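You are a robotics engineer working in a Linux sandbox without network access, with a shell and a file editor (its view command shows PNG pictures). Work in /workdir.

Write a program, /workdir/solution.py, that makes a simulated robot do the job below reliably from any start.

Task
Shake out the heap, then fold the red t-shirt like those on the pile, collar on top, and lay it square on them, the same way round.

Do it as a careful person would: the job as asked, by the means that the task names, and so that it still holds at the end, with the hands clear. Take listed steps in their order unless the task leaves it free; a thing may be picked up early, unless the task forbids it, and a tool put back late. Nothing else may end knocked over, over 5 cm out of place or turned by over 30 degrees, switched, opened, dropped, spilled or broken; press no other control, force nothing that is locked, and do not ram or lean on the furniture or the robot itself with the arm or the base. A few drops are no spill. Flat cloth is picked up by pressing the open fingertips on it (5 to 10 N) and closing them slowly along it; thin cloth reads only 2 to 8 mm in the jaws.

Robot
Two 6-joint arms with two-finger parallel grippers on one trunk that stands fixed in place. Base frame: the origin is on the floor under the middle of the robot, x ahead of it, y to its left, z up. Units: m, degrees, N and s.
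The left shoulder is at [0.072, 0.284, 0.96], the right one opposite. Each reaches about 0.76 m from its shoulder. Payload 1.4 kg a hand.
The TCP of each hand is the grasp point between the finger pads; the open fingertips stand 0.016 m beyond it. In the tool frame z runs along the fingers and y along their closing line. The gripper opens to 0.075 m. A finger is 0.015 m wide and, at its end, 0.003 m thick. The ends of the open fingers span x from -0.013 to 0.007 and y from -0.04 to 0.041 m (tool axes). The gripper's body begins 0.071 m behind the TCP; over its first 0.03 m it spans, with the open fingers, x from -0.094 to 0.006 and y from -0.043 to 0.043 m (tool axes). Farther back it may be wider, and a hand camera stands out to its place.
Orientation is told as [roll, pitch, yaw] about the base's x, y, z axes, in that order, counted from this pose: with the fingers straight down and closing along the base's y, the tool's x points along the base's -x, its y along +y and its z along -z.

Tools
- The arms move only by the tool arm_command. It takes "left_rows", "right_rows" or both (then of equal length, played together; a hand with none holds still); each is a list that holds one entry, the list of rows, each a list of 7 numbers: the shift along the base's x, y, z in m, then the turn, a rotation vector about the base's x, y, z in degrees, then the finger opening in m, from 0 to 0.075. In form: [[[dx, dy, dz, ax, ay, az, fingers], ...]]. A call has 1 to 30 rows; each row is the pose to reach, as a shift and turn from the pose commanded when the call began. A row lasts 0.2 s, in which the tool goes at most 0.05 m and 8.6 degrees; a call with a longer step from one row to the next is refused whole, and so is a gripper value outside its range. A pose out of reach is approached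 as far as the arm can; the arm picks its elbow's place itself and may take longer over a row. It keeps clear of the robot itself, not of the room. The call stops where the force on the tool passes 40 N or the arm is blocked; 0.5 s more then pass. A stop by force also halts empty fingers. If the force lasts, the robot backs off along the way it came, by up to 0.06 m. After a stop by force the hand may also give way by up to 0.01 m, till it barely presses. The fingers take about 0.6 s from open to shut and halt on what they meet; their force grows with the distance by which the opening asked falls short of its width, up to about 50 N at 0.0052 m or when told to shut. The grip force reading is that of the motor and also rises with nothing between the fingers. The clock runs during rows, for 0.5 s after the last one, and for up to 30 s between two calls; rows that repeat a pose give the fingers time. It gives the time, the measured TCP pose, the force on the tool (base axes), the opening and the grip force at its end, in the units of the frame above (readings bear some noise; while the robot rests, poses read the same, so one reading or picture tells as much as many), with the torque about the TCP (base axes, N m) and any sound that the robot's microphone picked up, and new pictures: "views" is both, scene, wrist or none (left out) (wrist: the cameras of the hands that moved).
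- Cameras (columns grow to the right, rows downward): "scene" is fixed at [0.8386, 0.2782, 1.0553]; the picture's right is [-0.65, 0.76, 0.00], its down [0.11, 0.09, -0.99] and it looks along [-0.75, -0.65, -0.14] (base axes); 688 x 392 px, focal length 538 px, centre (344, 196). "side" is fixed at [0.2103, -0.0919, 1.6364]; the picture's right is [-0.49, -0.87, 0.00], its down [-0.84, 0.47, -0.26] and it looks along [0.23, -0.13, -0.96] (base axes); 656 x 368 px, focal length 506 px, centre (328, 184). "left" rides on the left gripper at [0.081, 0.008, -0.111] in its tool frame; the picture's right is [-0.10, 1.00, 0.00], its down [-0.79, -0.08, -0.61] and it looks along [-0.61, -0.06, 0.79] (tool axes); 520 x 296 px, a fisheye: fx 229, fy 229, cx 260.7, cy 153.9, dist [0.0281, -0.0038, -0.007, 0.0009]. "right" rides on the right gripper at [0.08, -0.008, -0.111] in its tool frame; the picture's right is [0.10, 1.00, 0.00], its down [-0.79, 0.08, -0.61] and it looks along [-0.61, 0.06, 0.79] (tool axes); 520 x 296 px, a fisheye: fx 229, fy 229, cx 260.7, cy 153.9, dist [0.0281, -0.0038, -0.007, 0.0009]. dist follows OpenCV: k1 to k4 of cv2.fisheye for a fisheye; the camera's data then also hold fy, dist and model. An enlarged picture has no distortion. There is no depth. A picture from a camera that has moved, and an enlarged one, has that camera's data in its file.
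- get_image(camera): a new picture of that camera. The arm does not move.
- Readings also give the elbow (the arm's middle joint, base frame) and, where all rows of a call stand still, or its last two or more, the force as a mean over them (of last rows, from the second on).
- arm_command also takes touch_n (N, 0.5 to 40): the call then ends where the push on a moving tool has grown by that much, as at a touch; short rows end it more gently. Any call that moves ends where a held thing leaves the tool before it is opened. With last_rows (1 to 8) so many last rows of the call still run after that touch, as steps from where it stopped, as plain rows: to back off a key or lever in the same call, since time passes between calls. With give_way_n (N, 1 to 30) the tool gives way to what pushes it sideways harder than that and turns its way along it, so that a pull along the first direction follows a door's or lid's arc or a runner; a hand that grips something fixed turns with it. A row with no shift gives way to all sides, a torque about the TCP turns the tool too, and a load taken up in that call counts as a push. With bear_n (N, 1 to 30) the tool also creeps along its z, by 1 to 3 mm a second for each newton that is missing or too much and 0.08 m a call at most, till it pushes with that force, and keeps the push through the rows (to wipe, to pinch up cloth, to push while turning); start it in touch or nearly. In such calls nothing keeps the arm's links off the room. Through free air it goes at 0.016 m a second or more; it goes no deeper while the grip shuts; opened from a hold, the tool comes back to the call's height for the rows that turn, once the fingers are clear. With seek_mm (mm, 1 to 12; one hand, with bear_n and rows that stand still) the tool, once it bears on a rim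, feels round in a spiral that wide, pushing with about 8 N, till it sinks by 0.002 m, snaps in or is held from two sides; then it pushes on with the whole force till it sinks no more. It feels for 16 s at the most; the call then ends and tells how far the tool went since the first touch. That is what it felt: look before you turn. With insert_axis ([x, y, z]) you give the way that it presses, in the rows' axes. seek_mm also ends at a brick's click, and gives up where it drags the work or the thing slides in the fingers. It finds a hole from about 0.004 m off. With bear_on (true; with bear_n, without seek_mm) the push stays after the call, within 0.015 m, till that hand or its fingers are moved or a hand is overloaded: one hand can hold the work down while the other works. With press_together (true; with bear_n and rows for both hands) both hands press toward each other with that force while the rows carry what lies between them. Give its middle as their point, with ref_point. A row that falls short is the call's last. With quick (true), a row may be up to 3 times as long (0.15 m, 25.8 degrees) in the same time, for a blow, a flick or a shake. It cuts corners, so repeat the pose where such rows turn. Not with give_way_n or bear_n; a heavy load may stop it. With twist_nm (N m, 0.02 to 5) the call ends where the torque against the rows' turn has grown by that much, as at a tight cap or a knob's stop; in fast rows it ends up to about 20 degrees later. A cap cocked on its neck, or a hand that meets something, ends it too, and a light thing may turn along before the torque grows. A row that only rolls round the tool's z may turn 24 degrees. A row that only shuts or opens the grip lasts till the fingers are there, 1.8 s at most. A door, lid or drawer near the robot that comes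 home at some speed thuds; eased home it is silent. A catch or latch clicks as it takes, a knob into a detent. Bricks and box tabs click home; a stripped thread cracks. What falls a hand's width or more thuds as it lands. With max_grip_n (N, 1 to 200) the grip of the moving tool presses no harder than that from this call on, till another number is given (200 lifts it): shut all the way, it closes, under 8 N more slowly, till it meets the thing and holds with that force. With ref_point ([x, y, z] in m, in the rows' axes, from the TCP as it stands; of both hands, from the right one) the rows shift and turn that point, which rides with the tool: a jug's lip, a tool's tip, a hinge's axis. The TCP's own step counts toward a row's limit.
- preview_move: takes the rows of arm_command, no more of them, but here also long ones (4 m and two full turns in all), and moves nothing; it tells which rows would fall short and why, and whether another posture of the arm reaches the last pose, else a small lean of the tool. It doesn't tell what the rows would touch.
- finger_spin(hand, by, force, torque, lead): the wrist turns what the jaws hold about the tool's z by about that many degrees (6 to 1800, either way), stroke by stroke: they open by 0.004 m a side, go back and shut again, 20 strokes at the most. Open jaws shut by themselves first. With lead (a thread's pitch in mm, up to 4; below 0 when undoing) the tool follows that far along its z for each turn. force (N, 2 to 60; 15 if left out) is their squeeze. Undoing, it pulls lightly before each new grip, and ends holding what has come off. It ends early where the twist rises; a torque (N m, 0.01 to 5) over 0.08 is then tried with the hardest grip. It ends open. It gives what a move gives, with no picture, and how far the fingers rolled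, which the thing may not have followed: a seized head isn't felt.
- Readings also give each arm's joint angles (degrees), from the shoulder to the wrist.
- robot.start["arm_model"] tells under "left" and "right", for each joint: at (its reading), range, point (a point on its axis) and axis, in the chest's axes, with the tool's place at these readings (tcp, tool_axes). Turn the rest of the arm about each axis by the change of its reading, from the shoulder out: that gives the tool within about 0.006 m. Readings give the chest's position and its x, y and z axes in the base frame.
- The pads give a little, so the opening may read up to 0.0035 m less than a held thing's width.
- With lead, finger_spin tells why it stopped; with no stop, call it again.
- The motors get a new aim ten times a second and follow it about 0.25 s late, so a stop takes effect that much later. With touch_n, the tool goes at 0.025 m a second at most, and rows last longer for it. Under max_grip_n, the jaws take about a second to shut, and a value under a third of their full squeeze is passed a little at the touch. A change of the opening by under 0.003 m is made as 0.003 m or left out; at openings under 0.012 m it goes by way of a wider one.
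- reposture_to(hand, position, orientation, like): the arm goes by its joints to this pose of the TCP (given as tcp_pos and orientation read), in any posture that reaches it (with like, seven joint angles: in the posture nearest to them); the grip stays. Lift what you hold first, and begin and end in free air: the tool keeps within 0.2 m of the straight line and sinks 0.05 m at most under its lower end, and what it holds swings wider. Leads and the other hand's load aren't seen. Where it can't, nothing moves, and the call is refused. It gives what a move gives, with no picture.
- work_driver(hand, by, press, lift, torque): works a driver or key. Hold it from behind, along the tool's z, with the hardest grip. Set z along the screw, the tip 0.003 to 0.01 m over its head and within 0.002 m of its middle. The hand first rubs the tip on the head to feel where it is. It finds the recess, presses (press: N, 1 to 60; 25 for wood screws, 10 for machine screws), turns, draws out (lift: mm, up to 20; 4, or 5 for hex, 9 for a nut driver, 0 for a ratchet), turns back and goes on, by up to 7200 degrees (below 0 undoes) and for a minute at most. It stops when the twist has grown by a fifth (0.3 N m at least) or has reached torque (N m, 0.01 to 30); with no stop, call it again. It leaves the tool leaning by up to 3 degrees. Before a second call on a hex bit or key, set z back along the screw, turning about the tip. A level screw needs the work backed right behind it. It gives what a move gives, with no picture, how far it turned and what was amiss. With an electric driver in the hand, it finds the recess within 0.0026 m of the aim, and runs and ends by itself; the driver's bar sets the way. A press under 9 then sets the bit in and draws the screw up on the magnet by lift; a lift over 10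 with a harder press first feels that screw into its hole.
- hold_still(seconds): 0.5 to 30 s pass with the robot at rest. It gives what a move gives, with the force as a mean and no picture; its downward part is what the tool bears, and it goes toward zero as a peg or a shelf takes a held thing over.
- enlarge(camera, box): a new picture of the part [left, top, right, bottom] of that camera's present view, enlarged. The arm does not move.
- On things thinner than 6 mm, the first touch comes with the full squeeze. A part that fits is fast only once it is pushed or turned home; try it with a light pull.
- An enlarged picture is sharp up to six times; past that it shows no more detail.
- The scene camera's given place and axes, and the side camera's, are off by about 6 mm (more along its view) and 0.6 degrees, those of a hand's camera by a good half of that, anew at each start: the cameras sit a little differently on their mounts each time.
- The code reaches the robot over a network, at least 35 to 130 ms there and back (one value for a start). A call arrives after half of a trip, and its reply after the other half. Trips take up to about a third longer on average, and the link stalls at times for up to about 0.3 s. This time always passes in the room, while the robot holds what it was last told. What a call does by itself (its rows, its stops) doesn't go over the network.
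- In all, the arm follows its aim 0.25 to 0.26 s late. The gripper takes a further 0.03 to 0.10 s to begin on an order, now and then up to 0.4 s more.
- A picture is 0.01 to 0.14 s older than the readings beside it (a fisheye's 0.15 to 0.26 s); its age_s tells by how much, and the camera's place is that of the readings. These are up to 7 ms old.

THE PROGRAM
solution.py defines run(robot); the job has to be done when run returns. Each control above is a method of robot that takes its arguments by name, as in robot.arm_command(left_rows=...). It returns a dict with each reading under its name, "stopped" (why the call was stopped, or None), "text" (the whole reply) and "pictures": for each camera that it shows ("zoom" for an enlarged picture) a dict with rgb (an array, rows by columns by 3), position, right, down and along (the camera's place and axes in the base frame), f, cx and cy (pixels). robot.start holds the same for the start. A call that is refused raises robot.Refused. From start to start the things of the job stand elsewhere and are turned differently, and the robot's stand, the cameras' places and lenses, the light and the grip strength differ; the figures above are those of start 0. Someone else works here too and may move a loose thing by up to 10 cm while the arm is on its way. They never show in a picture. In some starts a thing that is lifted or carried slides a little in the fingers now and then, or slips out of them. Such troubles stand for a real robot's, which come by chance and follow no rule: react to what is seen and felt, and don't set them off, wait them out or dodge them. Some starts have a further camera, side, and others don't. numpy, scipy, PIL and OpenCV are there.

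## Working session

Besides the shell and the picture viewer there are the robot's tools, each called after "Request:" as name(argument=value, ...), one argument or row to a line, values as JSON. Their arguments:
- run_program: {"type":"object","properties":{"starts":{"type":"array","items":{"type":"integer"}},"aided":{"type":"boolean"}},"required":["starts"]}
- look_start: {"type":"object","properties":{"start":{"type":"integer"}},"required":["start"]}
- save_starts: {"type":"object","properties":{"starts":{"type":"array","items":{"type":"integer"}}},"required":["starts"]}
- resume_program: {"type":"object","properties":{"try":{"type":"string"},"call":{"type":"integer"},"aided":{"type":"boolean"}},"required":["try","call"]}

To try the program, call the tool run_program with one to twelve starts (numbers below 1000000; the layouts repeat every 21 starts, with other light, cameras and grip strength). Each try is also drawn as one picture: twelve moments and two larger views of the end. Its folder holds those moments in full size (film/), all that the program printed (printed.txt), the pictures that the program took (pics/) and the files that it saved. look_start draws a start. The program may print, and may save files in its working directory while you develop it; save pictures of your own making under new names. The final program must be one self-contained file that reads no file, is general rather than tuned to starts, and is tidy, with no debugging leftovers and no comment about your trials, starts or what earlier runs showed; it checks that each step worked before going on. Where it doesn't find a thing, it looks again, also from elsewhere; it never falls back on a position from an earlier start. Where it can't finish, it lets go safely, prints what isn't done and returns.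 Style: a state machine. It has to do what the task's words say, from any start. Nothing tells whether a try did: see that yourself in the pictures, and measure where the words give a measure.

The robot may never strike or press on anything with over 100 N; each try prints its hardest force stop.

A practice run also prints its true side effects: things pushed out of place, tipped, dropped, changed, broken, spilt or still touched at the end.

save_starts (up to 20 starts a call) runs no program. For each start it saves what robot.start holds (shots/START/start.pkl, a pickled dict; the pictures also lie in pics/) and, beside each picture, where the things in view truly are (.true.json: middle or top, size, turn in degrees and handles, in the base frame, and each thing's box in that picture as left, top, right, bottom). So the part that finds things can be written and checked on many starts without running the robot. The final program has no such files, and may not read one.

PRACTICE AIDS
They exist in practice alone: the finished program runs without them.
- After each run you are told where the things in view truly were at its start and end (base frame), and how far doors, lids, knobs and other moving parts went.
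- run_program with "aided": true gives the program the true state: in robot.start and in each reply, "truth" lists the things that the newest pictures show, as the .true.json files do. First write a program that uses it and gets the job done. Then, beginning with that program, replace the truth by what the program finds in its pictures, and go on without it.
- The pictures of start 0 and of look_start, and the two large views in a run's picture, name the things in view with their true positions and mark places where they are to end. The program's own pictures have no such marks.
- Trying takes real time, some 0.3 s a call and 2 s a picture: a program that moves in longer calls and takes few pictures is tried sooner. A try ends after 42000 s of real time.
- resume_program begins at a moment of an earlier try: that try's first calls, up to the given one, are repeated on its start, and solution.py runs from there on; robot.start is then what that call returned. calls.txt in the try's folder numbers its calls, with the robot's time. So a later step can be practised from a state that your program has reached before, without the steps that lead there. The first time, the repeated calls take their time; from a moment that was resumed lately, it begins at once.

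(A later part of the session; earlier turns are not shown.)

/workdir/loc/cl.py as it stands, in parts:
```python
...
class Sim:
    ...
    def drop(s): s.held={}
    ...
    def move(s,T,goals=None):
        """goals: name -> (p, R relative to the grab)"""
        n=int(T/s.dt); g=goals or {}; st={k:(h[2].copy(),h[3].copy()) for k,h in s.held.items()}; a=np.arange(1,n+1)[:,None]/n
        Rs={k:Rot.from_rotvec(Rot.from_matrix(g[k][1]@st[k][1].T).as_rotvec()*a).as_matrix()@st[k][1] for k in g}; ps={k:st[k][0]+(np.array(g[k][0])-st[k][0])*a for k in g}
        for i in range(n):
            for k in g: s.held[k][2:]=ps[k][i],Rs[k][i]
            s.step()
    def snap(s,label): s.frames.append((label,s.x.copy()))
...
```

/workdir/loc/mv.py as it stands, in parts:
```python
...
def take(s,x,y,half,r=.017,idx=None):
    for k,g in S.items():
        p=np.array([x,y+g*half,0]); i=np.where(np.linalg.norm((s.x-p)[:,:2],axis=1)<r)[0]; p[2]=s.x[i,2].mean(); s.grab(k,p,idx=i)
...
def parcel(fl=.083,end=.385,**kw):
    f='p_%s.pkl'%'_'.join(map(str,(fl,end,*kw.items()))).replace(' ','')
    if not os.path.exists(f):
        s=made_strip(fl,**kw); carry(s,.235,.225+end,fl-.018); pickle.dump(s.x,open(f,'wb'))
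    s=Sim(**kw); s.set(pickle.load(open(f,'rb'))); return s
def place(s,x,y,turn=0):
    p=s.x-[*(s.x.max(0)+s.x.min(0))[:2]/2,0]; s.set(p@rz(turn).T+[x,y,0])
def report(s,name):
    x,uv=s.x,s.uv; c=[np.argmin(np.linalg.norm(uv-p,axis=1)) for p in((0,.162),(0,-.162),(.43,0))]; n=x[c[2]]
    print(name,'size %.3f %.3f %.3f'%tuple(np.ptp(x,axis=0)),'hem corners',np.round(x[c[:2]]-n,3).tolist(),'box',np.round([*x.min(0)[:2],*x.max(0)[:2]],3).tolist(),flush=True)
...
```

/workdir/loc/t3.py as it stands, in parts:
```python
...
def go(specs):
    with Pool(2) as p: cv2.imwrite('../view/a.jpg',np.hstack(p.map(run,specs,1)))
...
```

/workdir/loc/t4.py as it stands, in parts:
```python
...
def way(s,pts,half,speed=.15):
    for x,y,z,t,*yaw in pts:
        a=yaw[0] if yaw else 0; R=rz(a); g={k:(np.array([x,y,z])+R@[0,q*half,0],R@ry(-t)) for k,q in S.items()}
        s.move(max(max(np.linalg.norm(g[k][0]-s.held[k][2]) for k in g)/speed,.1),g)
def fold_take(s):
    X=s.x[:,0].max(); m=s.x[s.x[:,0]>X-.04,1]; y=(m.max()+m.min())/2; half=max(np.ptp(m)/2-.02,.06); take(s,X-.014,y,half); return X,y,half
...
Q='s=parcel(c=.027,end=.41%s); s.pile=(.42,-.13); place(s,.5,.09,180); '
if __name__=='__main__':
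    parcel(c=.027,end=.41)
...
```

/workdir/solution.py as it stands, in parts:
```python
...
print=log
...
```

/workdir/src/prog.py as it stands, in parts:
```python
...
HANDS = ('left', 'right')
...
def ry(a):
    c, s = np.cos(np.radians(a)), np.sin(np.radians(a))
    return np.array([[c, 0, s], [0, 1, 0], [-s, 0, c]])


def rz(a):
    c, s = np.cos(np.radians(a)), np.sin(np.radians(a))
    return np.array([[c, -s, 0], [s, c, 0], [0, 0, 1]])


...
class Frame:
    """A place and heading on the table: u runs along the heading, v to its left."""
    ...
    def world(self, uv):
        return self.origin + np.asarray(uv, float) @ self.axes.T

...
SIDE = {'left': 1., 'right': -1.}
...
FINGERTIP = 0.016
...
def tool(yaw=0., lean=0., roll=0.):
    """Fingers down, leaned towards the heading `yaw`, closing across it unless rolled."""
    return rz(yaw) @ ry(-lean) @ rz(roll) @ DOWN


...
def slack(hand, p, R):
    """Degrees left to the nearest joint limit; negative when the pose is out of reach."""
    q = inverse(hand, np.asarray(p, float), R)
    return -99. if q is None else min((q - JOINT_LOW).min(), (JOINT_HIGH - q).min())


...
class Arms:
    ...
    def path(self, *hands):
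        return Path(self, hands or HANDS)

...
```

View /workdir/view/a.jpg

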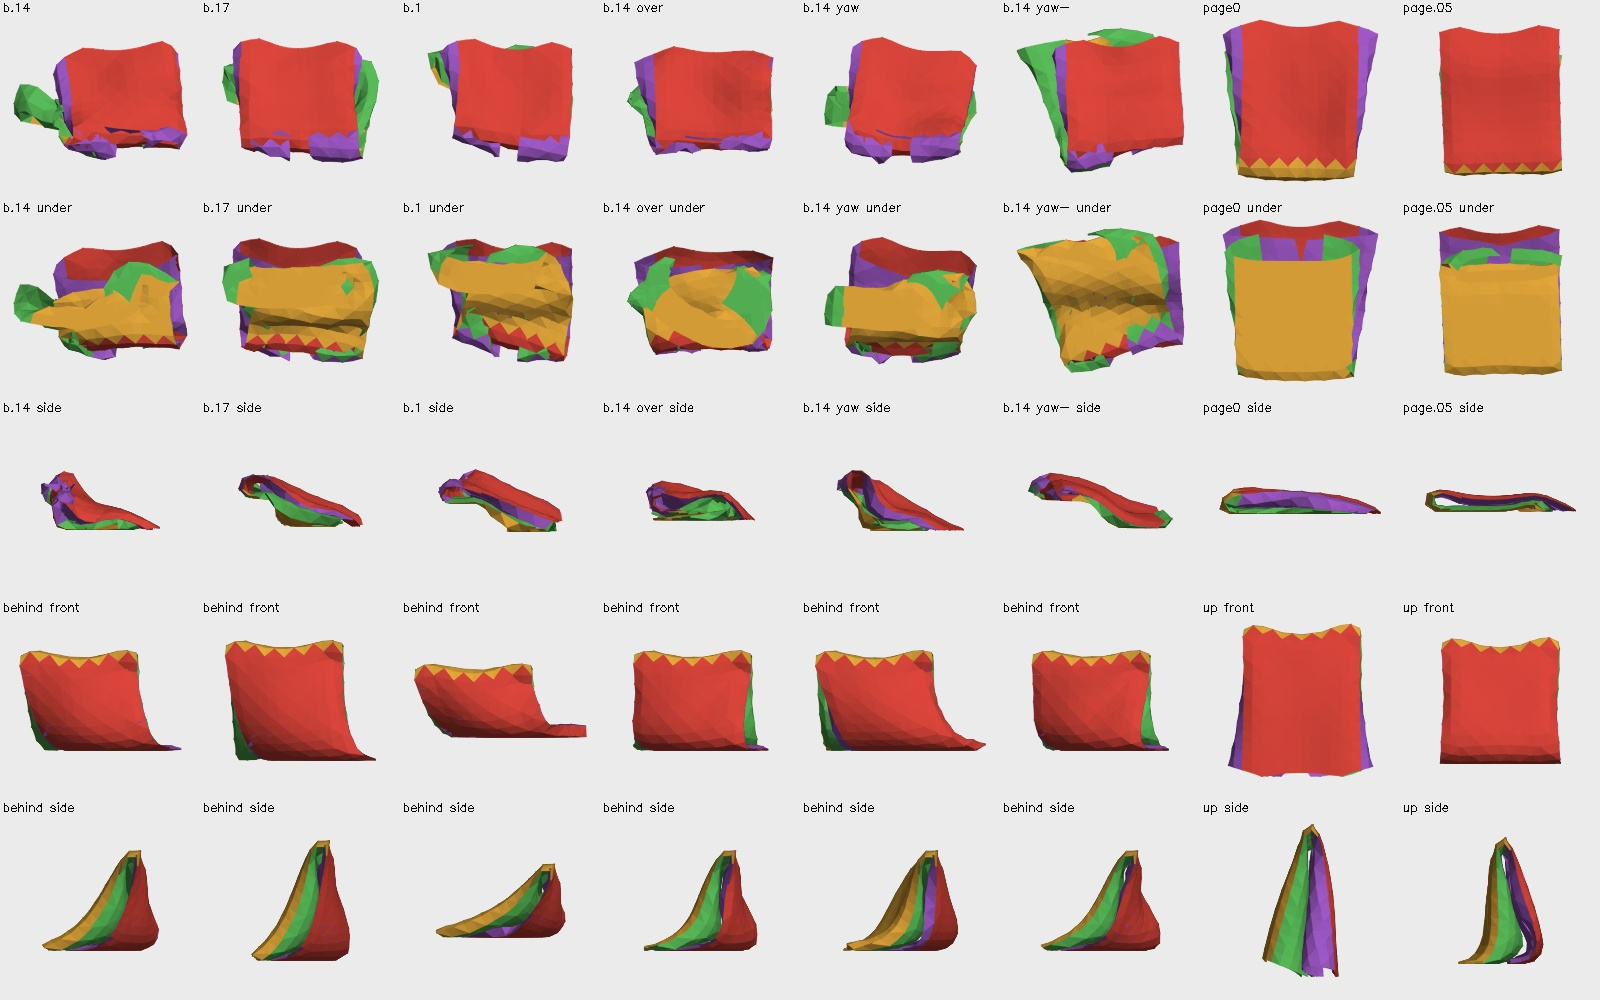

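```bash
cd /workdir/loc; cat > t5.py <<'E'
from t4 import *
def roll(s,tip=.53,z=.14,off=.134,top=.11):
    X,y,half=fold_take(s); L=np.ptp(s.x[:,0])-.014; xh=tip+off
    way(s,[(X+.01,y,.06,60),(xh,y,z,60)],half); s.move(.1); report(s,'J'); s.snap('J')
    way(s,[(xh-.07,y,z,90),(tip,y,top,120),(tip-.11,y,top-.02,135),(tip-L+.015,y,.04,145),(tip-L-.005,y,.022,145)],half); s.move(.2); s.drop(); s.move(.5)
def side(s,back=.06,tilt=30,late=0,drag=0):
    X=s.x[:,0].max(); m=s.x[abs(s.x[:,0]-X+back)<.02,1]; y=(m.max()+m.min())/2; half=np.ptp(m)/2-.014; take(s,X-back,y,half); L=np.ptp(s.x[:,0])-back; px,py=s.pile; nx=px-.108; e=nx+L
    way(s,[(X-back-.02,y,.08,tilt/2),(X-back-L*.5,y,.042+L+.025,tilt),(nx+.015,py,.042+L+.025,tilt)],half); s.move(.2); s.snap('hang')
    way(s,[(nx+.015,py,.042+L-.01,tilt)],half,.1)
    way(s,[(nx+.015+(L-.015+drag)*np.sin(np.radians(a))**1.35,py,.06+(L-.028)*abs(np.cos(np.radians(a)))**1.35,tilt+(late-tilt)*(a/90)**3) for a in(20,40,60,78,90)],half); s.move(.3); s.drop(); s.move(.5)
R='s=parcel(c=%s,end=%s); place(s,.48,.02,180); s.pile=(.44,-.22); '
if __name__=='__main__':
    for c,e in((.027,.39),(.027,.405),(.02,.39)): parcel(c=c,end=e)
    go([('roll',R%(.027,.39)+'roll(s)'),('roll.02',R%(.02,.39)+'roll(s)'),('s.045',R%(.027,.405)+'roll(s); side(s,.045)'),('s.065',R%(.027,.39)+'roll(s); side(s,.065)'),('s.065 t0',R%(.027,.39)+'roll(s); side(s,.065,0)'),
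        ('s.085',R%(.027,.39)+'roll(s); side(s,.085)'),('s.065 .02',R%(.02,.39)+'roll(s); side(s,.065)'),('s.065 .02 late',R%(.02,.39)+'roll(s); side(s,.065,30,30)')])
E
time OMP_NUM_THREADS=1 python3 t5.py
```

```text
J size 0.146 0.190 0.151 hem corners [[0.002, -0.021, 0.006], [0.006, 0.031, 0.008]] box [0.529, -0.069, 0.675, 0.121]
J size 0.148 0.194 0.149 hem corners [[0.019, -0.048, 0.01], [0.017, 0.013, 0.01]] box [0.527, -0.076, 0.676, 0.119]
roll size 0.235 0.208 0.029 hem corners [[-0.042, -0.018, -0.001], [-0.027, 0.042, -0.001]] box [0.293, -0.075, 0.528, 0.134]
roll.02 size 0.235 0.207 0.025 hem corners [[-0.045, -0.061, 0.0], [-0.065, -0.001, 0.009]] box [0.284, -0.081, 0.519, 0.125]
J size 0.146 0.180 0.148 hem corners [[-0.008, -0.024, 0.003], [-0.011, 0.02, 0.0]] box [0.531, -0.069, 0.677, 0.111]
J size 0.146 0.190 0.151 hem corners [[0.002, -0.021, 0.006], [0.006, 0.031, 0.008]] box [0.529, -0.069, 0.675, 0.121]
s.045 size 0.233 0.191 0.040 hem corners [[-0.018, -0.032, 0.001], [-0.006, 0.028, 0.001]] box [0.324, -0.319, 0.557, -0.129]
s.065 size 0.236 0.204 0.048 hem corners [[-0.014, -0.039, 0.007], [-0.02, 0.045, 0.007]] box [0.328, -0.323, 0.565, -0.119]
J size 0.146 0.190 0.151 hem corners [[0.002, -0.021, 0.006], [0.006, 0.031, 0.008]] box [0.529, -0.069, 0.675, 0.121]
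J size 0.146 0.190 0.151 hem corners [[0.002, -0.021, 0.006], [0.006, 0.031, 0.008]] box [0.529, -0.069, 0.675, 0.121]
s.085 size 0.238 0.195 0.040 hem corners [[-0.02, -0.042, 0.005], [-0.031, 0.033, 0.005]] box [0.33, -0.319, 0.568, -0.124]
s.065 t0 size 0.245 0.208 0.039 hem corners [[-0.017, -0.036, 0.007], [-0.026, 0.054, 0.007]] box [0.325, -0.327, 0.569, -0.119]
J size 0.148 0.194 0.149 hem corners [[0.019, -0.048, 0.01], [0.017, 0.013, 0.01]] box [0.527, -0.076, 0.676, 0.119]
J size 0.148 0.194 0.149 hem corners [[0.019, -0.048, 0.01], [0.017, 0.013, 0.01]] box [0.527, -0.076, 0.676, 0.119]
s.065 .02 size 0.230 0.213 0.049 hem corners [[-0.03, -0.078, 0.0], [-0.059, 0.005, 0.005]] box [0.32, -0.326, 0.55, -0.114]
s.065 .02 late size 0.230 0.221 0.041 hem corners [[-0.028, -0.078, 0.002], [-0.065, 0.006, 0.006]] box [0.325, -0.334, 0.554, -0.113]
real	0m42.036s
user	1m9.747s
sys	0m0.599s
```

```bash
cd /workdir; ls runs | tail -30; ls /tmp/*.py | wc -l; cat /tmp/z2.py; cat src/harness.py; cat src/dev.py
```

```text
034_start136
034_start138
034_start139
034_start143
034_start144
034_start146
035_start147
035_start149
035_start151
035_start154
035_start155
035_start156
035_start157
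035_start158
035_start160
035_start161
035_start163
035_start165
036_start168
036_start170
036_start172
036_start175
036_start176
036_start177
036_start178
036_start179
036_start181
036_start182
036_start184
036_start186
92
import sys,cv2,numpy as np
sys.path.insert(0,'/workdir')
from tops import *
run=sys.argv[1]; ims=[]
for s in sys.argv[2].split(','):
    R=f'{run}_start{s}'; txt=open(f'/workdir/runs/{R}/log.txt').read().split('\n'); n=0; st=''; calls={}
    for l in txt:
        if l.startswith('#'): n=int(l[1:].split()[0])
        if l.startswith('=='): st=l.split()[1]
        if st=='take_off': break
        if 'find_cloth' in l and st in('fold_left','fold_right','fold_in_half','turn_round','check_turn','check_stack'): calls[st]=n
        if 'widths' in l or 'find_parcel' in l or 'fold_side' in l: print(s,st,re.sub(r'<.*>','',l.strip())[:150])
    row=[]
    for st,(n,E,v) in zip(calls,surveys(R,list(calls.values()))):
        z={'turn_round':.76,'check_turn':.76,'check_stack':.797}.get(st,.75)
        c=Cloth(E,v,z); x,y=(c.points.min(0)+c.points.max(0))/2
        w=.27 if st=='fold_left' else .2 if st=='fold_right' else .13
        im=picture(E.top(v,z,(x-.24,x+.24,y-w,y+w),.0015)); cv2.putText(im,f"{s} #{n} {st}",(2,11),0,.4,(255,0,0),1); row.append(im[:320])
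    ims.append(np.hstack(row))
sheet(ims,1)
"""Dev harness: logs states, keeps replies, can begin at a given state."""
from dev import *
import prog
from prog import *
prog.print=log
class Stop(Exception): pass
def show(x):
    if isinstance(x,Box): return f'Box({x.place} {2*x.half})'
    if isinstance(x,Frame): return f'Frame({x.place})'
    if isinstance(x,(Arms,Eyes,View,Cloth,Path,dict)) or callable(x): return '.'
    if isinstance(x,float): return '%.3f'%x
    if isinstance(x,(tuple,list)): return '('+', '.join(map(show,x))+')'
    return str(x)
def spy(name):
    f=getattr(prog,name)
    def g(*a,**k):
        if name.startswith(('find','neckline','plan')):
            r=f(*a,**k); log('   ',name,*map(show,a),'->',show(r) if not isinstance(r,Cloth) else 'area %.3f len %.3f hem %.2f'%(r.area,np.ptp(r.outline[:,0]),r.hem()[1])); return r
        log('  >',name,*map(show,a)); return f(*a,**k)
    setattr(prog,name,g)
for n in 'find_tray find_pile find_stack find_parcel find_cloth neckline plan_slide slide_tray tow push swing_round lay_on_pile fold_hem_to_collar tuck_in'.split(): spy(n)
def spy_method(name):
    f=getattr(Job,name)
    def g(s,*a,**k): log('  >>',name,*map(show,a)); return f(s,*a,**k)
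    setattr(Job,name,g)
for n in 'shake_by_ends shake_by_hem move_to_middle turn_over draw_nearer'.split(): spy_method(n)
_off=Cloth.offset
def offset(s,reply,hand,point):
    r=_off(s,reply,hand,point); log('    offset',hand,point,r); return r
Cloth.offset=offset
def spy_spread(name):
    f=getattr(Spread,name)
    def g(s,*a,**k):
        r=f(s,*a,**k); log('    held',name,*map(show,a),'half_span %.3f'%s.half_span,[round(v) for v in s.rolls.values()])
        if name in('stretch','shake') and s.arms.robot.peek: s.arms.robot.get_image(camera='scene')
        return r
    setattr(Spread,name,g)
for n in 'stretch shake lay_away fling draw_to'.split(): spy_spread(n)
_fof=Cloth.flaw_of_fold
def flaw_of_fold(s,frame,side):
    log('    widths',side,[round(float(s.extent(frame,side,u,u+.06)),3) for u in np.arange(.02,.36,.06)]); return _fof(s,frame,side)
Cloth.flaw_of_fold=flaw_of_fold
_side=Side.take
def take(s):
    log('  > fold_side . .',show(s.shirt),s.hand,s.holds); return _side(s)
Side.take=take
_body=Cloth.body
def body(s,guess,h):
    frame,half=_body(s,guess,h); log('    body',show(frame),'half %.3f'%half,'neck',frame.local(s.neck(frame).origin),'sleeves',[float(round(s.extent(frame,k,ARMPIT-.03,LENGTH),3)) for k in(1,-1)],[s.flaw_of_side(frame,k) for k in(1,-1)] if h>.1 else ''); return frame,half
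Cloth.body=body
STATES='find_table park_tray inspect_shirt fold_left fold_right fold_in_half turn_round check_turn fetch_pile stack check_stack take_off return_pile return_tray finish'.split()
def go(robot,begin=None,stop=(),cls=Job,minutes=600,peek=False):
    t0=time.time()
    rec=Rec(robot); rec.peek=peek; job=rec.job=cls(rec)
    def wrap_state(name,f):
        def g():
            log('==',name,'call',rec.n,'t %.0f'%job.arms.reply['t'],'min %.0f'%((time.time()-t0)/60))
            if name in stop or time.time()-t0>60*minutes: raise Stop
            return f()
        g.__name__=name; return g
    for n in STATES: setattr(job,n,wrap_state(n,getattr(job,n)))
    if begin:
        def find_table(): return begin(job)
        job.find_table=find_table
    try: job.run()
    except Stop: pass
    except Exception:
        import traceback; log(traceback.format_exc()); print('CRASH')
    return job
def old_calibration(job,*specs):
    for run,n in specs: job.eyes.calibrate(load(run)[n][3])
import sys,time,pickle,re,os
sys.path.insert(0,'/workdir/src')
import numpy as np, cv2
np.set_printoptions(precision=3,suppress=True,linewidth=200)
def log(*a):
    with open('log.txt','a') as f: f.write(' '.join(map(str,a))+'\n')
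def start_no(): return int(re.search(r'start(\d+)',os.getcwd()).group(1))
class Rec:
    """Dev wrapper: logs and keeps every reply."""
    def __init__(s,robot):
        s._r=robot; s.start=robot.start; s.Refused=robot.Refused; s.n=0; s.T={}; s.job=None; s.dump('start',{},robot.start)
    def dump(s,name,kw,r):
        for t in r.get('truth',[]): s.T[t['name']]=t
        with open('rec.pkl','ab') as f: pickle.dump((s.n,name,kw,r),f)
    def __getattr__(s,name):
        def call(**kw):
            t=time.time(); r=getattr(s._r,name)(**kw); s.n+=1; s.dump(name,kw,r)
            if name=='arm_command':
                extra=[l for l in r['text'].split('\n') if l and not l.startswith(('t:','left_','right_','chest','left joint','right joint'))]
                o=f"#{s.n} t{r['t']:.1f} {time.time()-t:.0f}s"
                for h in('left','right'):
                    if h+'_rows' in kw: o+=f" | {h[0]} {np.array(r[h+'_tcp_pos'])} F{np.array(r[h+'_force']).round().astype(int)} w{r[h+'_gripper_width']*1000:.1f} g{r[h+'_grip_force']:.0f}"
                log(o,r['stopped'] or '',*extra)
                for t in r.get('truth',[]):
                    if not kw.get('views'): break
                    if t['name'].startswith('red'): log('     truth red',t.get('centre'),t.get('own_corners'),t.get('neck'),t.get('lies_open'),t.get('top_z'))
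                    else: log('     truth',t['name'][:13],t.get('centre'),t.get('yaw'),t.get('tilt'))
            return r
        return call
def load(run):
    o=[]
    with open(f'/workdir/runs/{run}/rec.pkl','rb') as f:
        while True:
            try: o.append(pickle.load(f))
            except EOFError: return o
def picture(top): return (np.clip(top.rgb[::-1,::-1,::-1],0,1.4)*180).astype(np.uint8).copy()
def px(top,p): return (np.array(top.rgb.shape[1::-1])-1-((np.asarray(p)[...,:2]-top.origin)/top.cell)[...,::-1]).round().astype(np.int32)
def sheet(ims,cols,out='/workdir/view/a.jpg'):
    H=max(i.shape[0] for i in ims); W=max(i.shape[1] for i in ims); ims=[np.pad(i,((0,H-i.shape[0]),(0,W-i.shape[1]),(0,0))) for i in ims]
    while len(ims)%cols: ims.append(np.zeros_like(ims[0]))
    cv2.imwrite(out,np.vstack([np.hstack(ims[i:i+cols]) for i in range(0,len(ims),cols)]))
```

View /workdir/view/a.jpg

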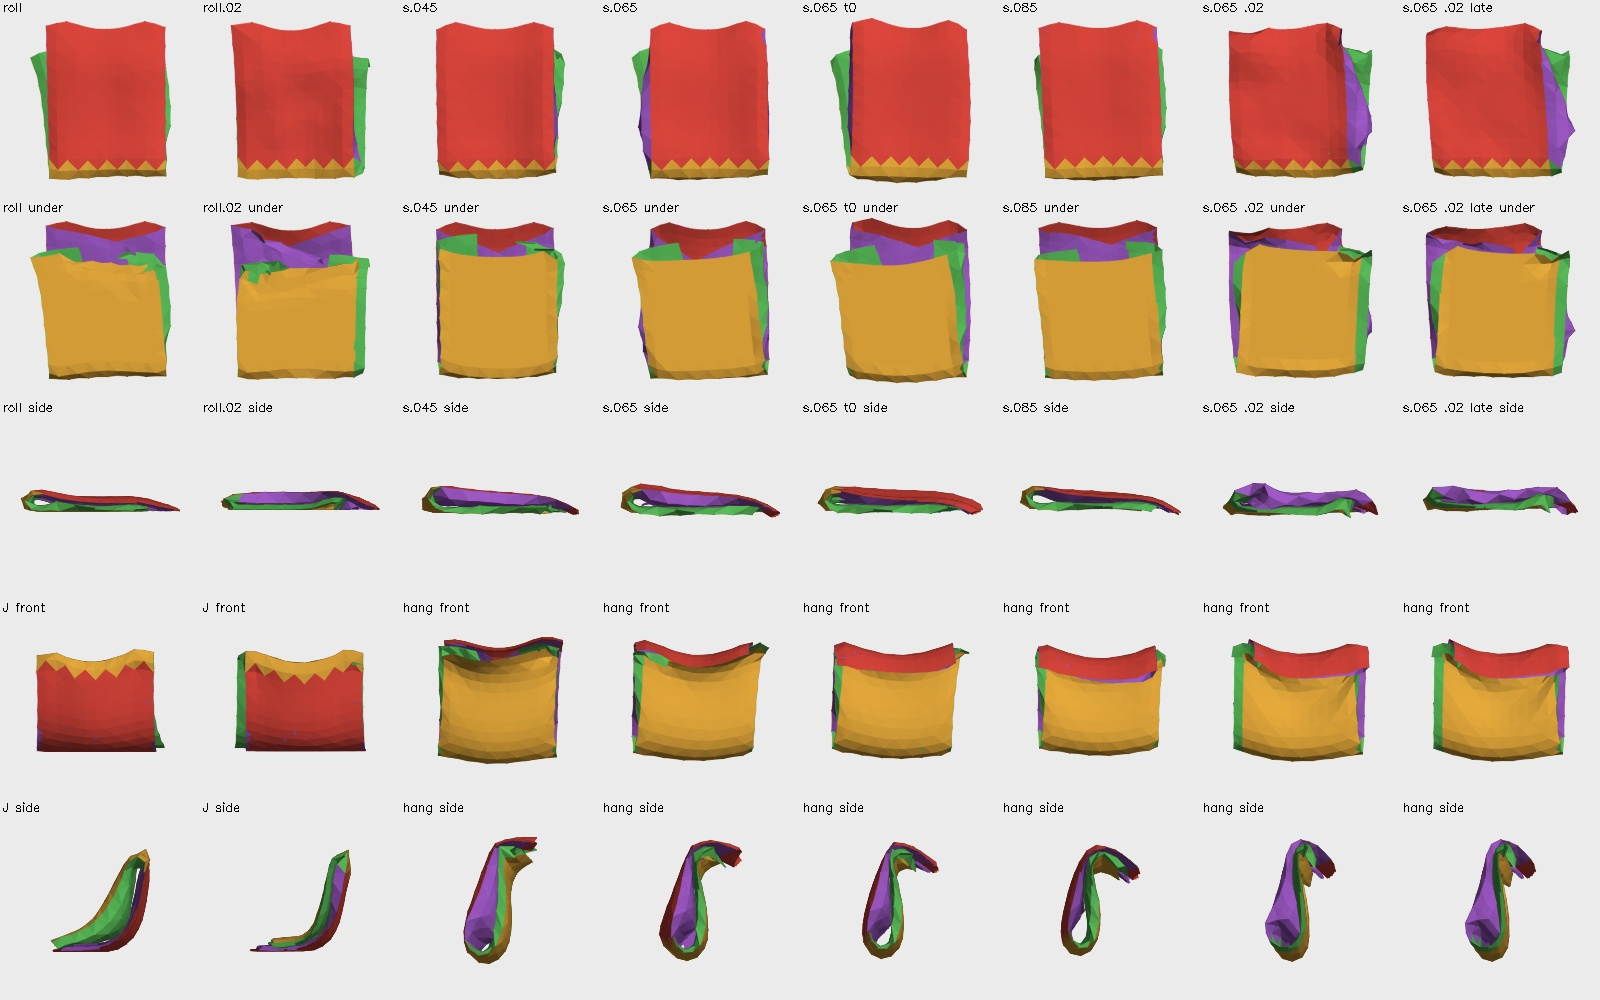

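```bash
cd /workdir/loc; cat > t6.py <<'E'
from t5 import *
def roll(s,tip=.53,z=.1,top=.09,speed=.15):
    X,y,half=fold_take(s); L=np.ptp(s.x[:,0])-.014; xh=tip+L-.045*(z/.1)**1.7
    way(s,[(X+.02,y,.04,30),(xh,y,z,50)],half); s.move(.1); s.snap('J')
    way(s,[(xh-.07,y,max(z,top),85),(tip,y,top,120),(tip-.11,y,top-.01,135),(tip-L+.015,y,.04,145),(tip-L-.005,y,.022,145)],half,speed); s.move(.2); s.drop(); s.move(.5)
if __name__=='__main__':
    for c,e in((.027,.42),(.02,.405),(.02,.42)): parcel(c=c,end=e)
    import sys
    c=float(sys.argv[1])
    go([(f'e{e} z{z} t{t}',R%(c,e)+f'roll(s,z={z},top={t})') for e,z,t in((.39,.1,.09),(.39,.07,.07),(.405,.1,.09),(.405,.07,.07),(.42,.1,.09),(.42,.07,.07),(.42,.13,.11),(.42,.07,.11))])
E
time OMP_NUM_THREADS=1 python3 t6.py .027; cp ../view/a.jpg /tmp/a1.jpg; OMP_NUM_THREADS=1 python3 t6.py .02;  python3 -c "
import cv2,numpy as np
a,b=cv2.imread('/tmp/a1.jpg'),cv2.imread('../view/a.jpg'); cv2.imwrite('../view/a.jpg',np.vstack([a[:400],b[:400]]))"
```

```text
e0.39 z0.1 t0.09 size 0.236 0.210 0.029 hem corners [[-0.043, -0.013, -0.0], [-0.027, 0.045, -0.0]] box [0.293, -0.071, 0.528, 0.139]
e0.39 z0.07 t0.07 size 0.235 0.215 0.030 hem corners [[-0.063, -0.011, -0.0], [-0.031, 0.049, -0.0]] box [0.294, -0.07, 0.529, 0.144]
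e0.405 z0.1 t0.09 size 0.223 0.199 0.032 hem corners [[-0.052, -0.027, 0.0], [-0.041, 0.027, 0.0]] box [0.303, -0.077, 0.526, 0.123]
e0.405 z0.07 t0.07 size 0.227 0.202 0.030 hem corners [[-0.068, -0.022, -0.0], [-0.066, 0.031, -0.0]] box [0.303, -0.075, 0.53, 0.127]
e0.42 z0.1 t0.09 size 0.220 0.208 0.030 hem corners [[-0.039, -0.017, -0.002], [-0.028, 0.041, -0.002]] box [0.302, -0.077, 0.522, 0.131]
e0.42 z0.07 t0.07 size 0.217 0.210 0.031 hem corners [[-0.047, -0.012, -0.001], [-0.047, 0.044, -0.001]] box [0.306, -0.075, 0.522, 0.135]
e0.42 z0.13 t0.11 size 0.219 0.201 0.031 hem corners [[-0.018, -0.023, -0.003], [-0.021, 0.03, -0.003]] box [0.299, -0.079, 0.518, 0.122]
e0.42 z0.07 t0.11 size 0.218 0.207 0.030 hem corners [[-0.037, -0.013, -0.001], [-0.042, 0.041, -0.001]] box [0.305, -0.077, 0.523, 0.131]
e0.39 z0.1 t0.09 size 0.236 0.210 0.024 hem corners [[-0.028, -0.066, -0.006], [-0.045, -0.005, -0.006]] box [0.284, -0.085, 0.52, 0.125]
e0.39 z0.07 t0.07 size 0.236 0.215 0.026 hem corners [[-0.026, -0.071, -0.003], [-0.044, -0.01, -0.003]] box [0.283, -0.089, 0.519, 0.126]
e0.405 z0.07 t0.07 size 0.221 0.206 0.028 hem corners [[-0.05, -0.059, -0.0], [-0.058, -0.006, -0.0]] box [0.301, -0.079, 0.522, 0.126]
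e0.405 z0.1 t0.09 size 0.221 0.202 0.026 hem corners [[-0.037, -0.057, -0.0], [-0.048, -0.001, -0.0]] box [0.298, -0.08, 0.519, 0.122]
e0.42 z0.1 t0.09 size 0.220 0.205 0.026 hem corners [[-0.03, -0.061, -0.0], [-0.046, -0.003, -0.0]] box [0.301, -0.082, 0.52, 0.123]
e0.42 z0.07 t0.07 size 0.219 0.207 0.026 hem corners [[-0.04, -0.06, -0.001], [-0.058, -0.007, -0.001]] box [0.303, -0.083, 0.522, 0.124]
e0.42 z0.13 t0.11 size 0.220 0.196 0.030 hem corners [[-0.045, -0.054, 0.004], [-0.043, 0.003, 0.005]] box [0.303, -0.075, 0.523, 0.121]
e0.42 z0.07 t0.11 size 0.218 0.200 0.030 hem corners [[-0.046, -0.056, 0.006], [-0.05, 0.0, -0.001]] box [0.301, -0.078, 0.52, 0.122]
real	0m27.563s
user	0m42.174s
sys	0m0.471s
```

View /workdir/view/a.jpg

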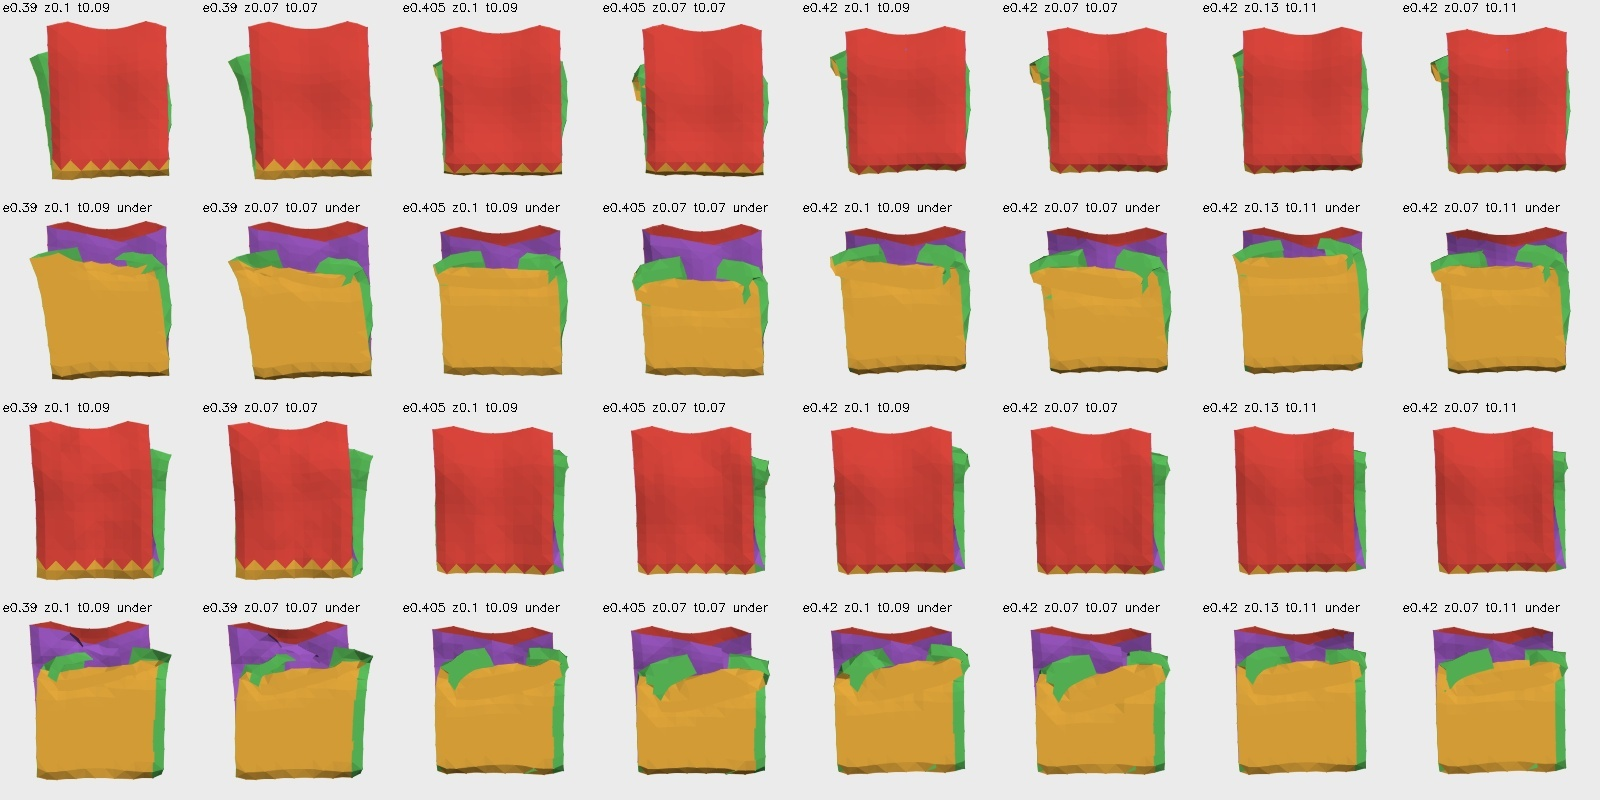

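```bash
cd /workdir/loc; cat > t7.py <<'E'
from t5 import *
def roll(s,tip=.53,z=.1,foot=.05,speed=.15,lean=0):
    X,y,half=fold_take(s); L=np.ptp(s.x[:,0])-.014; xh=tip+L-.045*(z/.1)**1.7; r=L-foot
    way(s,[(X+.02,y,.04,30),(xh,y,z,50)],half); s.move(.1)
    way(s,[(tip+.05,y,r*.95+.01,80),(tip,y,r+.015,95)],half,speed); s.snap('J')
    way(s,[(tip-r*.5,y,r*.85+.01,120),(tip-r*.95,y,r*.5+.01,135),(tip-L-.005,y,.024,145)],half,speed); s.move(.2); s.drop(); s.move(.5)
if __name__=='__main__':
    import sys
    c=float(sys.argv[1])
    go([('start .39',R%(c,.39)+'s.snap("s")'),('start .405',R%(c,.405)+'s.snap("s")')]+[(f'e{e} z{z} f{t}',R%(c,e)+f'roll(s,z={z},foot={t})') for e,z,t in((.39,.1,.05),(.405,.1,.05),(.405,.1,.03),(.405,.1,.07),(.42,.1,.05),(.405,.14,.05))])
E
time OMP_NUM_THREADS=1 python3 t7.py .027; cp ../view/a.jpg /tmp/a1.jpg; OMP_NUM_THREADS=1 python3 t7.py .02;  python3 -c "
import cv2,numpy as np
a,b=cv2.imread('/tmp/a1.jpg'),cv2.imread('../view/a.jpg'); cv2.imwrite('../view/a.jpg',np.vstack([a[:400],a[800:],b[:400]]))"
```

```text
start .39 size 0.234 0.180 0.031 hem corners [[0.012, -0.019, 0.013], [0.019, 0.02, 0.013]] box [0.363, -0.07, 0.597, 0.11]
start .405 size 0.224 0.179 0.031 hem corners [[-0.002, -0.022, 0.007], [-0.001, 0.02, 0.009]] box [0.368, -0.07, 0.592, 0.11]
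e0.405 z0.1 f0.05 size 0.225 0.205 0.031 hem corners [[-0.036, -0.046, 0.0], [-0.028, 0.019, 0.0]] box [0.301, -0.081, 0.526, 0.124]
e0.39 z0.1 f0.05 size 0.239 0.196 0.031 hem corners [[-0.02, -0.035, -0.0], [-0.025, 0.03, 0.004]] box [0.292, -0.073, 0.531, 0.124]
e0.405 z0.1 f0.03 size 0.235 0.185 0.034 hem corners [[-0.008, -0.041, -0.0], [-0.005, 0.022, -0.0]] box [0.295, -0.069, 0.53, 0.115]
e0.405 z0.1 f0.07 size 0.223 0.194 0.029 hem corners [[-0.037, -0.041, 0.0], [-0.033, 0.013, 0.0]] box [0.304, -0.071, 0.527, 0.122]
e0.42 z0.1 f0.05 size 0.220 0.205 0.033 hem corners [[-0.008, -0.011, -0.016], [0.008, 0.052, -0.016]] box [0.302, -0.081, 0.521, 0.124]
e0.405 z0.14 f0.05 size 0.224 0.182 0.031 hem corners [[-0.009, -0.027, -0.003], [-0.023, 0.003, -0.003]] box [0.304, -0.069, 0.528, 0.113]
start .405 size 0.223 0.193 0.024 hem corners [[-0.004, -0.046, 0.007], [-0.006, 0.02, 0.006]] box [0.368, -0.076, 0.592, 0.116]
start .39 size 0.238 0.191 0.022 hem corners [[0.023, -0.045, 0.013], [0.023, 0.016, 0.014]] box [0.361, -0.075, 0.599, 0.115]
e0.405 z0.1 f0.05 size 0.222 0.197 0.032 hem corners [[-0.002, -0.055, -0.011], [-0.017, 0.006, -0.011]] box [0.295, -0.075, 0.517, 0.122]
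e0.39 z0.1 f0.05 size 0.238 0.207 0.025 hem corners [[-0.027, -0.036, 0.003], [-0.021, 0.055, -0.001]] box [0.285, -0.074, 0.523, 0.133]
e0.405 z0.1 f0.07 size 0.219 0.199 0.029 hem corners [[-0.022, -0.055, -0.006], [-0.02, 0.005, -0.006]] box [0.297, -0.079, 0.516, 0.121]
e0.405 z0.1 f0.03 size 0.224 0.195 0.021 hem corners [[-0.002, -0.049, -0.001], [-0.024, 0.011, -0.003]] box [0.299, -0.074, 0.523, 0.121]
e0.405 z0.14 f0.05 size 0.224 0.199 0.032 hem corners [[-0.013, -0.057, -0.013], [-0.019, 0.008, -0.013]] box [0.295, -0.075, 0.519, 0.124]
e0.42 z0.1 f0.05 size 0.222 0.202 0.035 hem corners [[-0.023, -0.057, -0.006], [-0.018, 0.001, -0.006]] box [0.304, -0.076, 0.526, 0.126]
real	0m11.999s
user	0m23.186s
sys	0m0.205s
```

View /workdir/view/a.jpg

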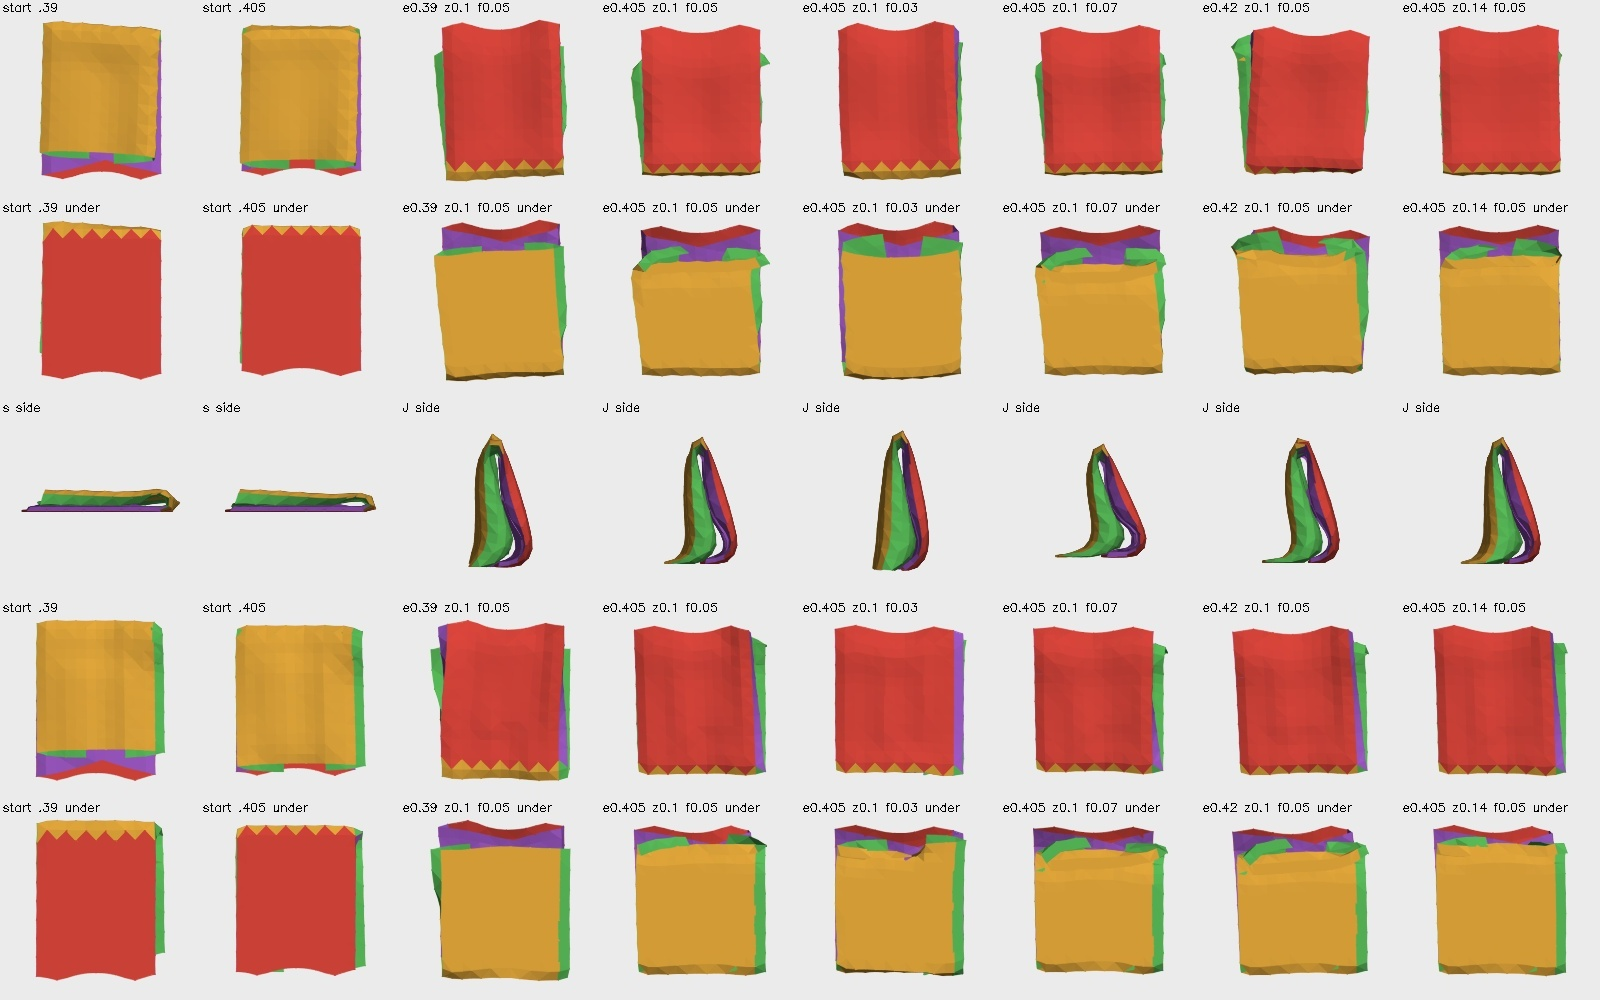

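```bash
cd /workdir; python3 build.py >/dev/null; cat > /tmp/g1.py <<'E'
import sys; sys.path.insert(0,'/workdir/src')
from prog import *
def best(hand,pt,axis=0):
    out=[]
    for inward in (20,35,45,55,65,75):
        for t in range(-45,91,3):
            R=rz(axis)@ry(-t)@tool(-90*SIDE[hand],inward); p=np.array(pt)-FINGERTIP*R[:,2]
            if slack(hand,p,R)>3: out.append((inward,t)); break
    return out
for h,pt in (('left',(.59,.064,.78)),('left',(.53,-.15,.8)),('left',(.5,-.15,.8)),('left',(.5,-.12,.8)),('left',(.46,-.12,.8)),('left',(.5,-.05,.8)),('right',(.53,-.28,.8)),('right',(.5,-.25,.8)),('right',(.46,-.25,.8))):
    print(h,pt,best(h,pt))
for ax in(-15,-30,15):
  for h in HANDS:
    f=Frame(.43,-.2,ax); pt=(*f.world([.09,SIDE[h]*.065]),.8); print(ax,h,np.round(pt,2),best(h,pt,ax))
E
python3 /tmp/g1.py; grep -h -A14 "fold_hem_to_collar" runs/034_start13[46]/log.txt | cut -c1-230 | head -40
```

```text
left (0.59, 0.064, 0.78) [(20, 12), (35, 6), (45, 3), (55, 0), (65, -3), (75, -9)]
left (0.53, -0.15, 0.8) [(20, 33), (35, 18), (45, 9), (55, 0), (65, -12), (75, -30)]
left (0.5, -0.15, 0.8) [(20, 27), (35, 12), (45, 0), (55, -9), (65, -24), (75, -45)]
left (0.5, -0.12, 0.8) [(20, 18), (35, 6), (45, -3), (55, -15), (65, -30), (75, -45)]
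left (0.46, -0.12, 0.8) [(20, 9), (35, -6), (45, -15), (55, -27), (65, -45), (75, -45)]
left (0.5, -0.05, 0.8) [(20, 6), (35, -6), (45, -12), (55, -21), (65, -36), (75, -45)]
right (0.53, -0.28, 0.8) [(20, -9), (35, -6), (45, -6), (55, 0), (65, 84)]
right (0.5, -0.25, 0.8) [(20, -15), (35, -15), (45, -12), (55, -9), (65, 75)]
right (0.46, -0.25, 0.8) [(20, -21), (35, -21), (45, -18), (55, -18), (65, 81)]
-15 left [ 0.53 -0.16  0.8 ] [(20, 33), (35, 24), (45, 21), (55, 18), (65, 15), (75, 9)]
-15 right [ 0.5  -0.29  0.8 ] [(20, -18), (35, -21), (45, -21), (55, -21), (65, -21), (75, -18)]
-30 left [ 0.54 -0.19  0.8 ] [(20, 39), (35, 36), (45, 36), (55, 39), (65, 45), (75, 57)]
-30 right [ 0.48 -0.3   0.8 ] [(20, -27), (35, -33), (45, -36), (55, -42), (65, -45), (75, -45)]
15 left [ 0.5  -0.11  0.8 ] [(20, 21), (35, -3), (45, -21), (55, -42), (65, -45), (75, -45)]
15 right [ 0.53 -0.24  0.8 ] [(20, -6), (35, 0), (45, 72), (55, 87)]
  > fold_hem_to_collar . . Frame([0.295 0.011 0.238]) 0.201
#54 t185.7 11s | l [0.307 0.078 0.806] F[-1  1  1] w45.0 g0 | r [ 0.304 -0.075  0.803] F[-1 -1  1] w44.6 g0 
     truth red [0.517, 0.014, 0.749] [[0.298, -0.004, 0.764], [0.307, 0.051, 0.759], [0.607, 0.053, 0.756], [0.606, -0.013, 0.763]] [0.712, 0.016, 0.742] 0.5 0.776
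    offset left [0.308 0.07  0.742] [-0.006  0.   ]
    offset right [ 0.308 -0.058  0.742] [0.002 0.   ]
#55 t188.3 35s | l [0.313 0.068 0.763] F[-2  2  8] w44.8 g0 | r [ 0.31  -0.07   0.753] F[-1 -3 11] w44.6 g1 
#56 t192.2 99s | l [0.303 0.073 0.77 ] F[ 2 -1 -3] w5.0 g10 | r [ 0.306 -0.073  0.762] F[ 2  1 -3] w5.0 g11 
#57 t198.2 151s | l [0.516 0.163 0.895] F[4 0 0] w29.9 g0 | r [ 0.518 -0.15   0.878] F[ 3  1 -1] w29.9 g0 
== turn_round call 57 t 198 min 55
#58 t201.8 9s | l [0.378 0.352 1.207] F[-1  0 -3] w0.0 g46 | r [ 0.366 -0.047  1.334] F[ 1 -1 -2] w0.0 g46 
     truth red [0.518, 0.02, 0.755] [[0.617, -0.006, 0.747], [0.607, 0.04, 0.749], [0.523, 0.064, 0.755], [0.527, -0.002, 0.762]] [0.63, 0.032, 0.742] 0.26 0.785
    find_cloth . . -> area 0.036 len 0.218 hem 0.00
    find_parcel <prog.TopView object at 0x7f8b99d4fb10> -> Box([ 0.526  0.015 90.914] [0.171 0.202])
  > swing_round . . Box([0.526 0.015 0.914] [0.202 0.171]) 0.300
#59 t208.6 15s | r [ 0.443 -0.057  0.817] F[-1  0  1] w50.1 g0 
--
  > fold_hem_to_collar . . Frame([0.367 0.    1.095]) 0.347
#53 t205.0 11s | l [0.374 0.09  0.804] F[-2  1  0] w44.7 g0 | r [ 0.377 -0.066  0.812] F[-1 -1  1] w45.4 g0 
     truth red [0.587, 0.007, 0.748] [[0.378, -0.022, 0.756], [0.382, 0.03, 0.756], [0.671, 0.036, 0.757], [0.641, -0.01, 0.758]] [0.787, 0.005, 0.742] 0.52 0.781
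    offset left [0.378 0.074 0.742] [ 0.002 -0.   ]
    offset right [ 0.381 -0.054  0.742] [0.008 0.   ]
#54 t207.5 54s | l [0.386 0.084 0.755] F[-2  0  4] w44.5 g0 | r [ 0.394 -0.059  0.758] F[-3 -1  6] w45.4 g0 
#55 t211.1 183s | l [0.38  0.086 0.765] F[ 1  0 -2] w4.2 g53 | r [ 0.386 -0.062  0.764] F[ 0  1 -2] w4.3 g53 
#56 t218.0 355s | l [0.602 0.08  0.824] F[ 3  0 -1] w30.0 g0 | r [ 0.609 -0.071  0.824] F[9 3 0] w30.4 g0 
#57 t219.5 14s | l [0.52  0.165 0.889] F[7 0 0] w30.0 g0 | r [ 0.531 -0.152  0.89 ] F[7 1 1] w30.4 g0 
== turn_round call 57 t 220 min 68
#58 t223.2 13s | l [0.374 0.356 1.203] F[ 0  0 -2] w0.0 g41 | r [ 0.367 -0.044  1.338] F[ 1 -1 -2] w0.0 g41 
     truth red [0.525, 0.0, 0.753] [[0.636, -0.013, 0.746], [0.627, 0.023, 0.744], [0.516, 0.03, 0.757], [0.498, -0.018, 0.754]] [0.637, 0.015, 0.742] 0.27 0.785
    find_cloth . . -> area 0.036 len 0.218 hem 0.00
    find_parcel <prog.TopView object at 0x7f08a3b03c50> -> Box([0.531 0.006 9.113] [0.194 0.18 ])
  > swing_round . . Box([0.531 0.006 9.113] [0.194 0.18 ]) 0.317
```

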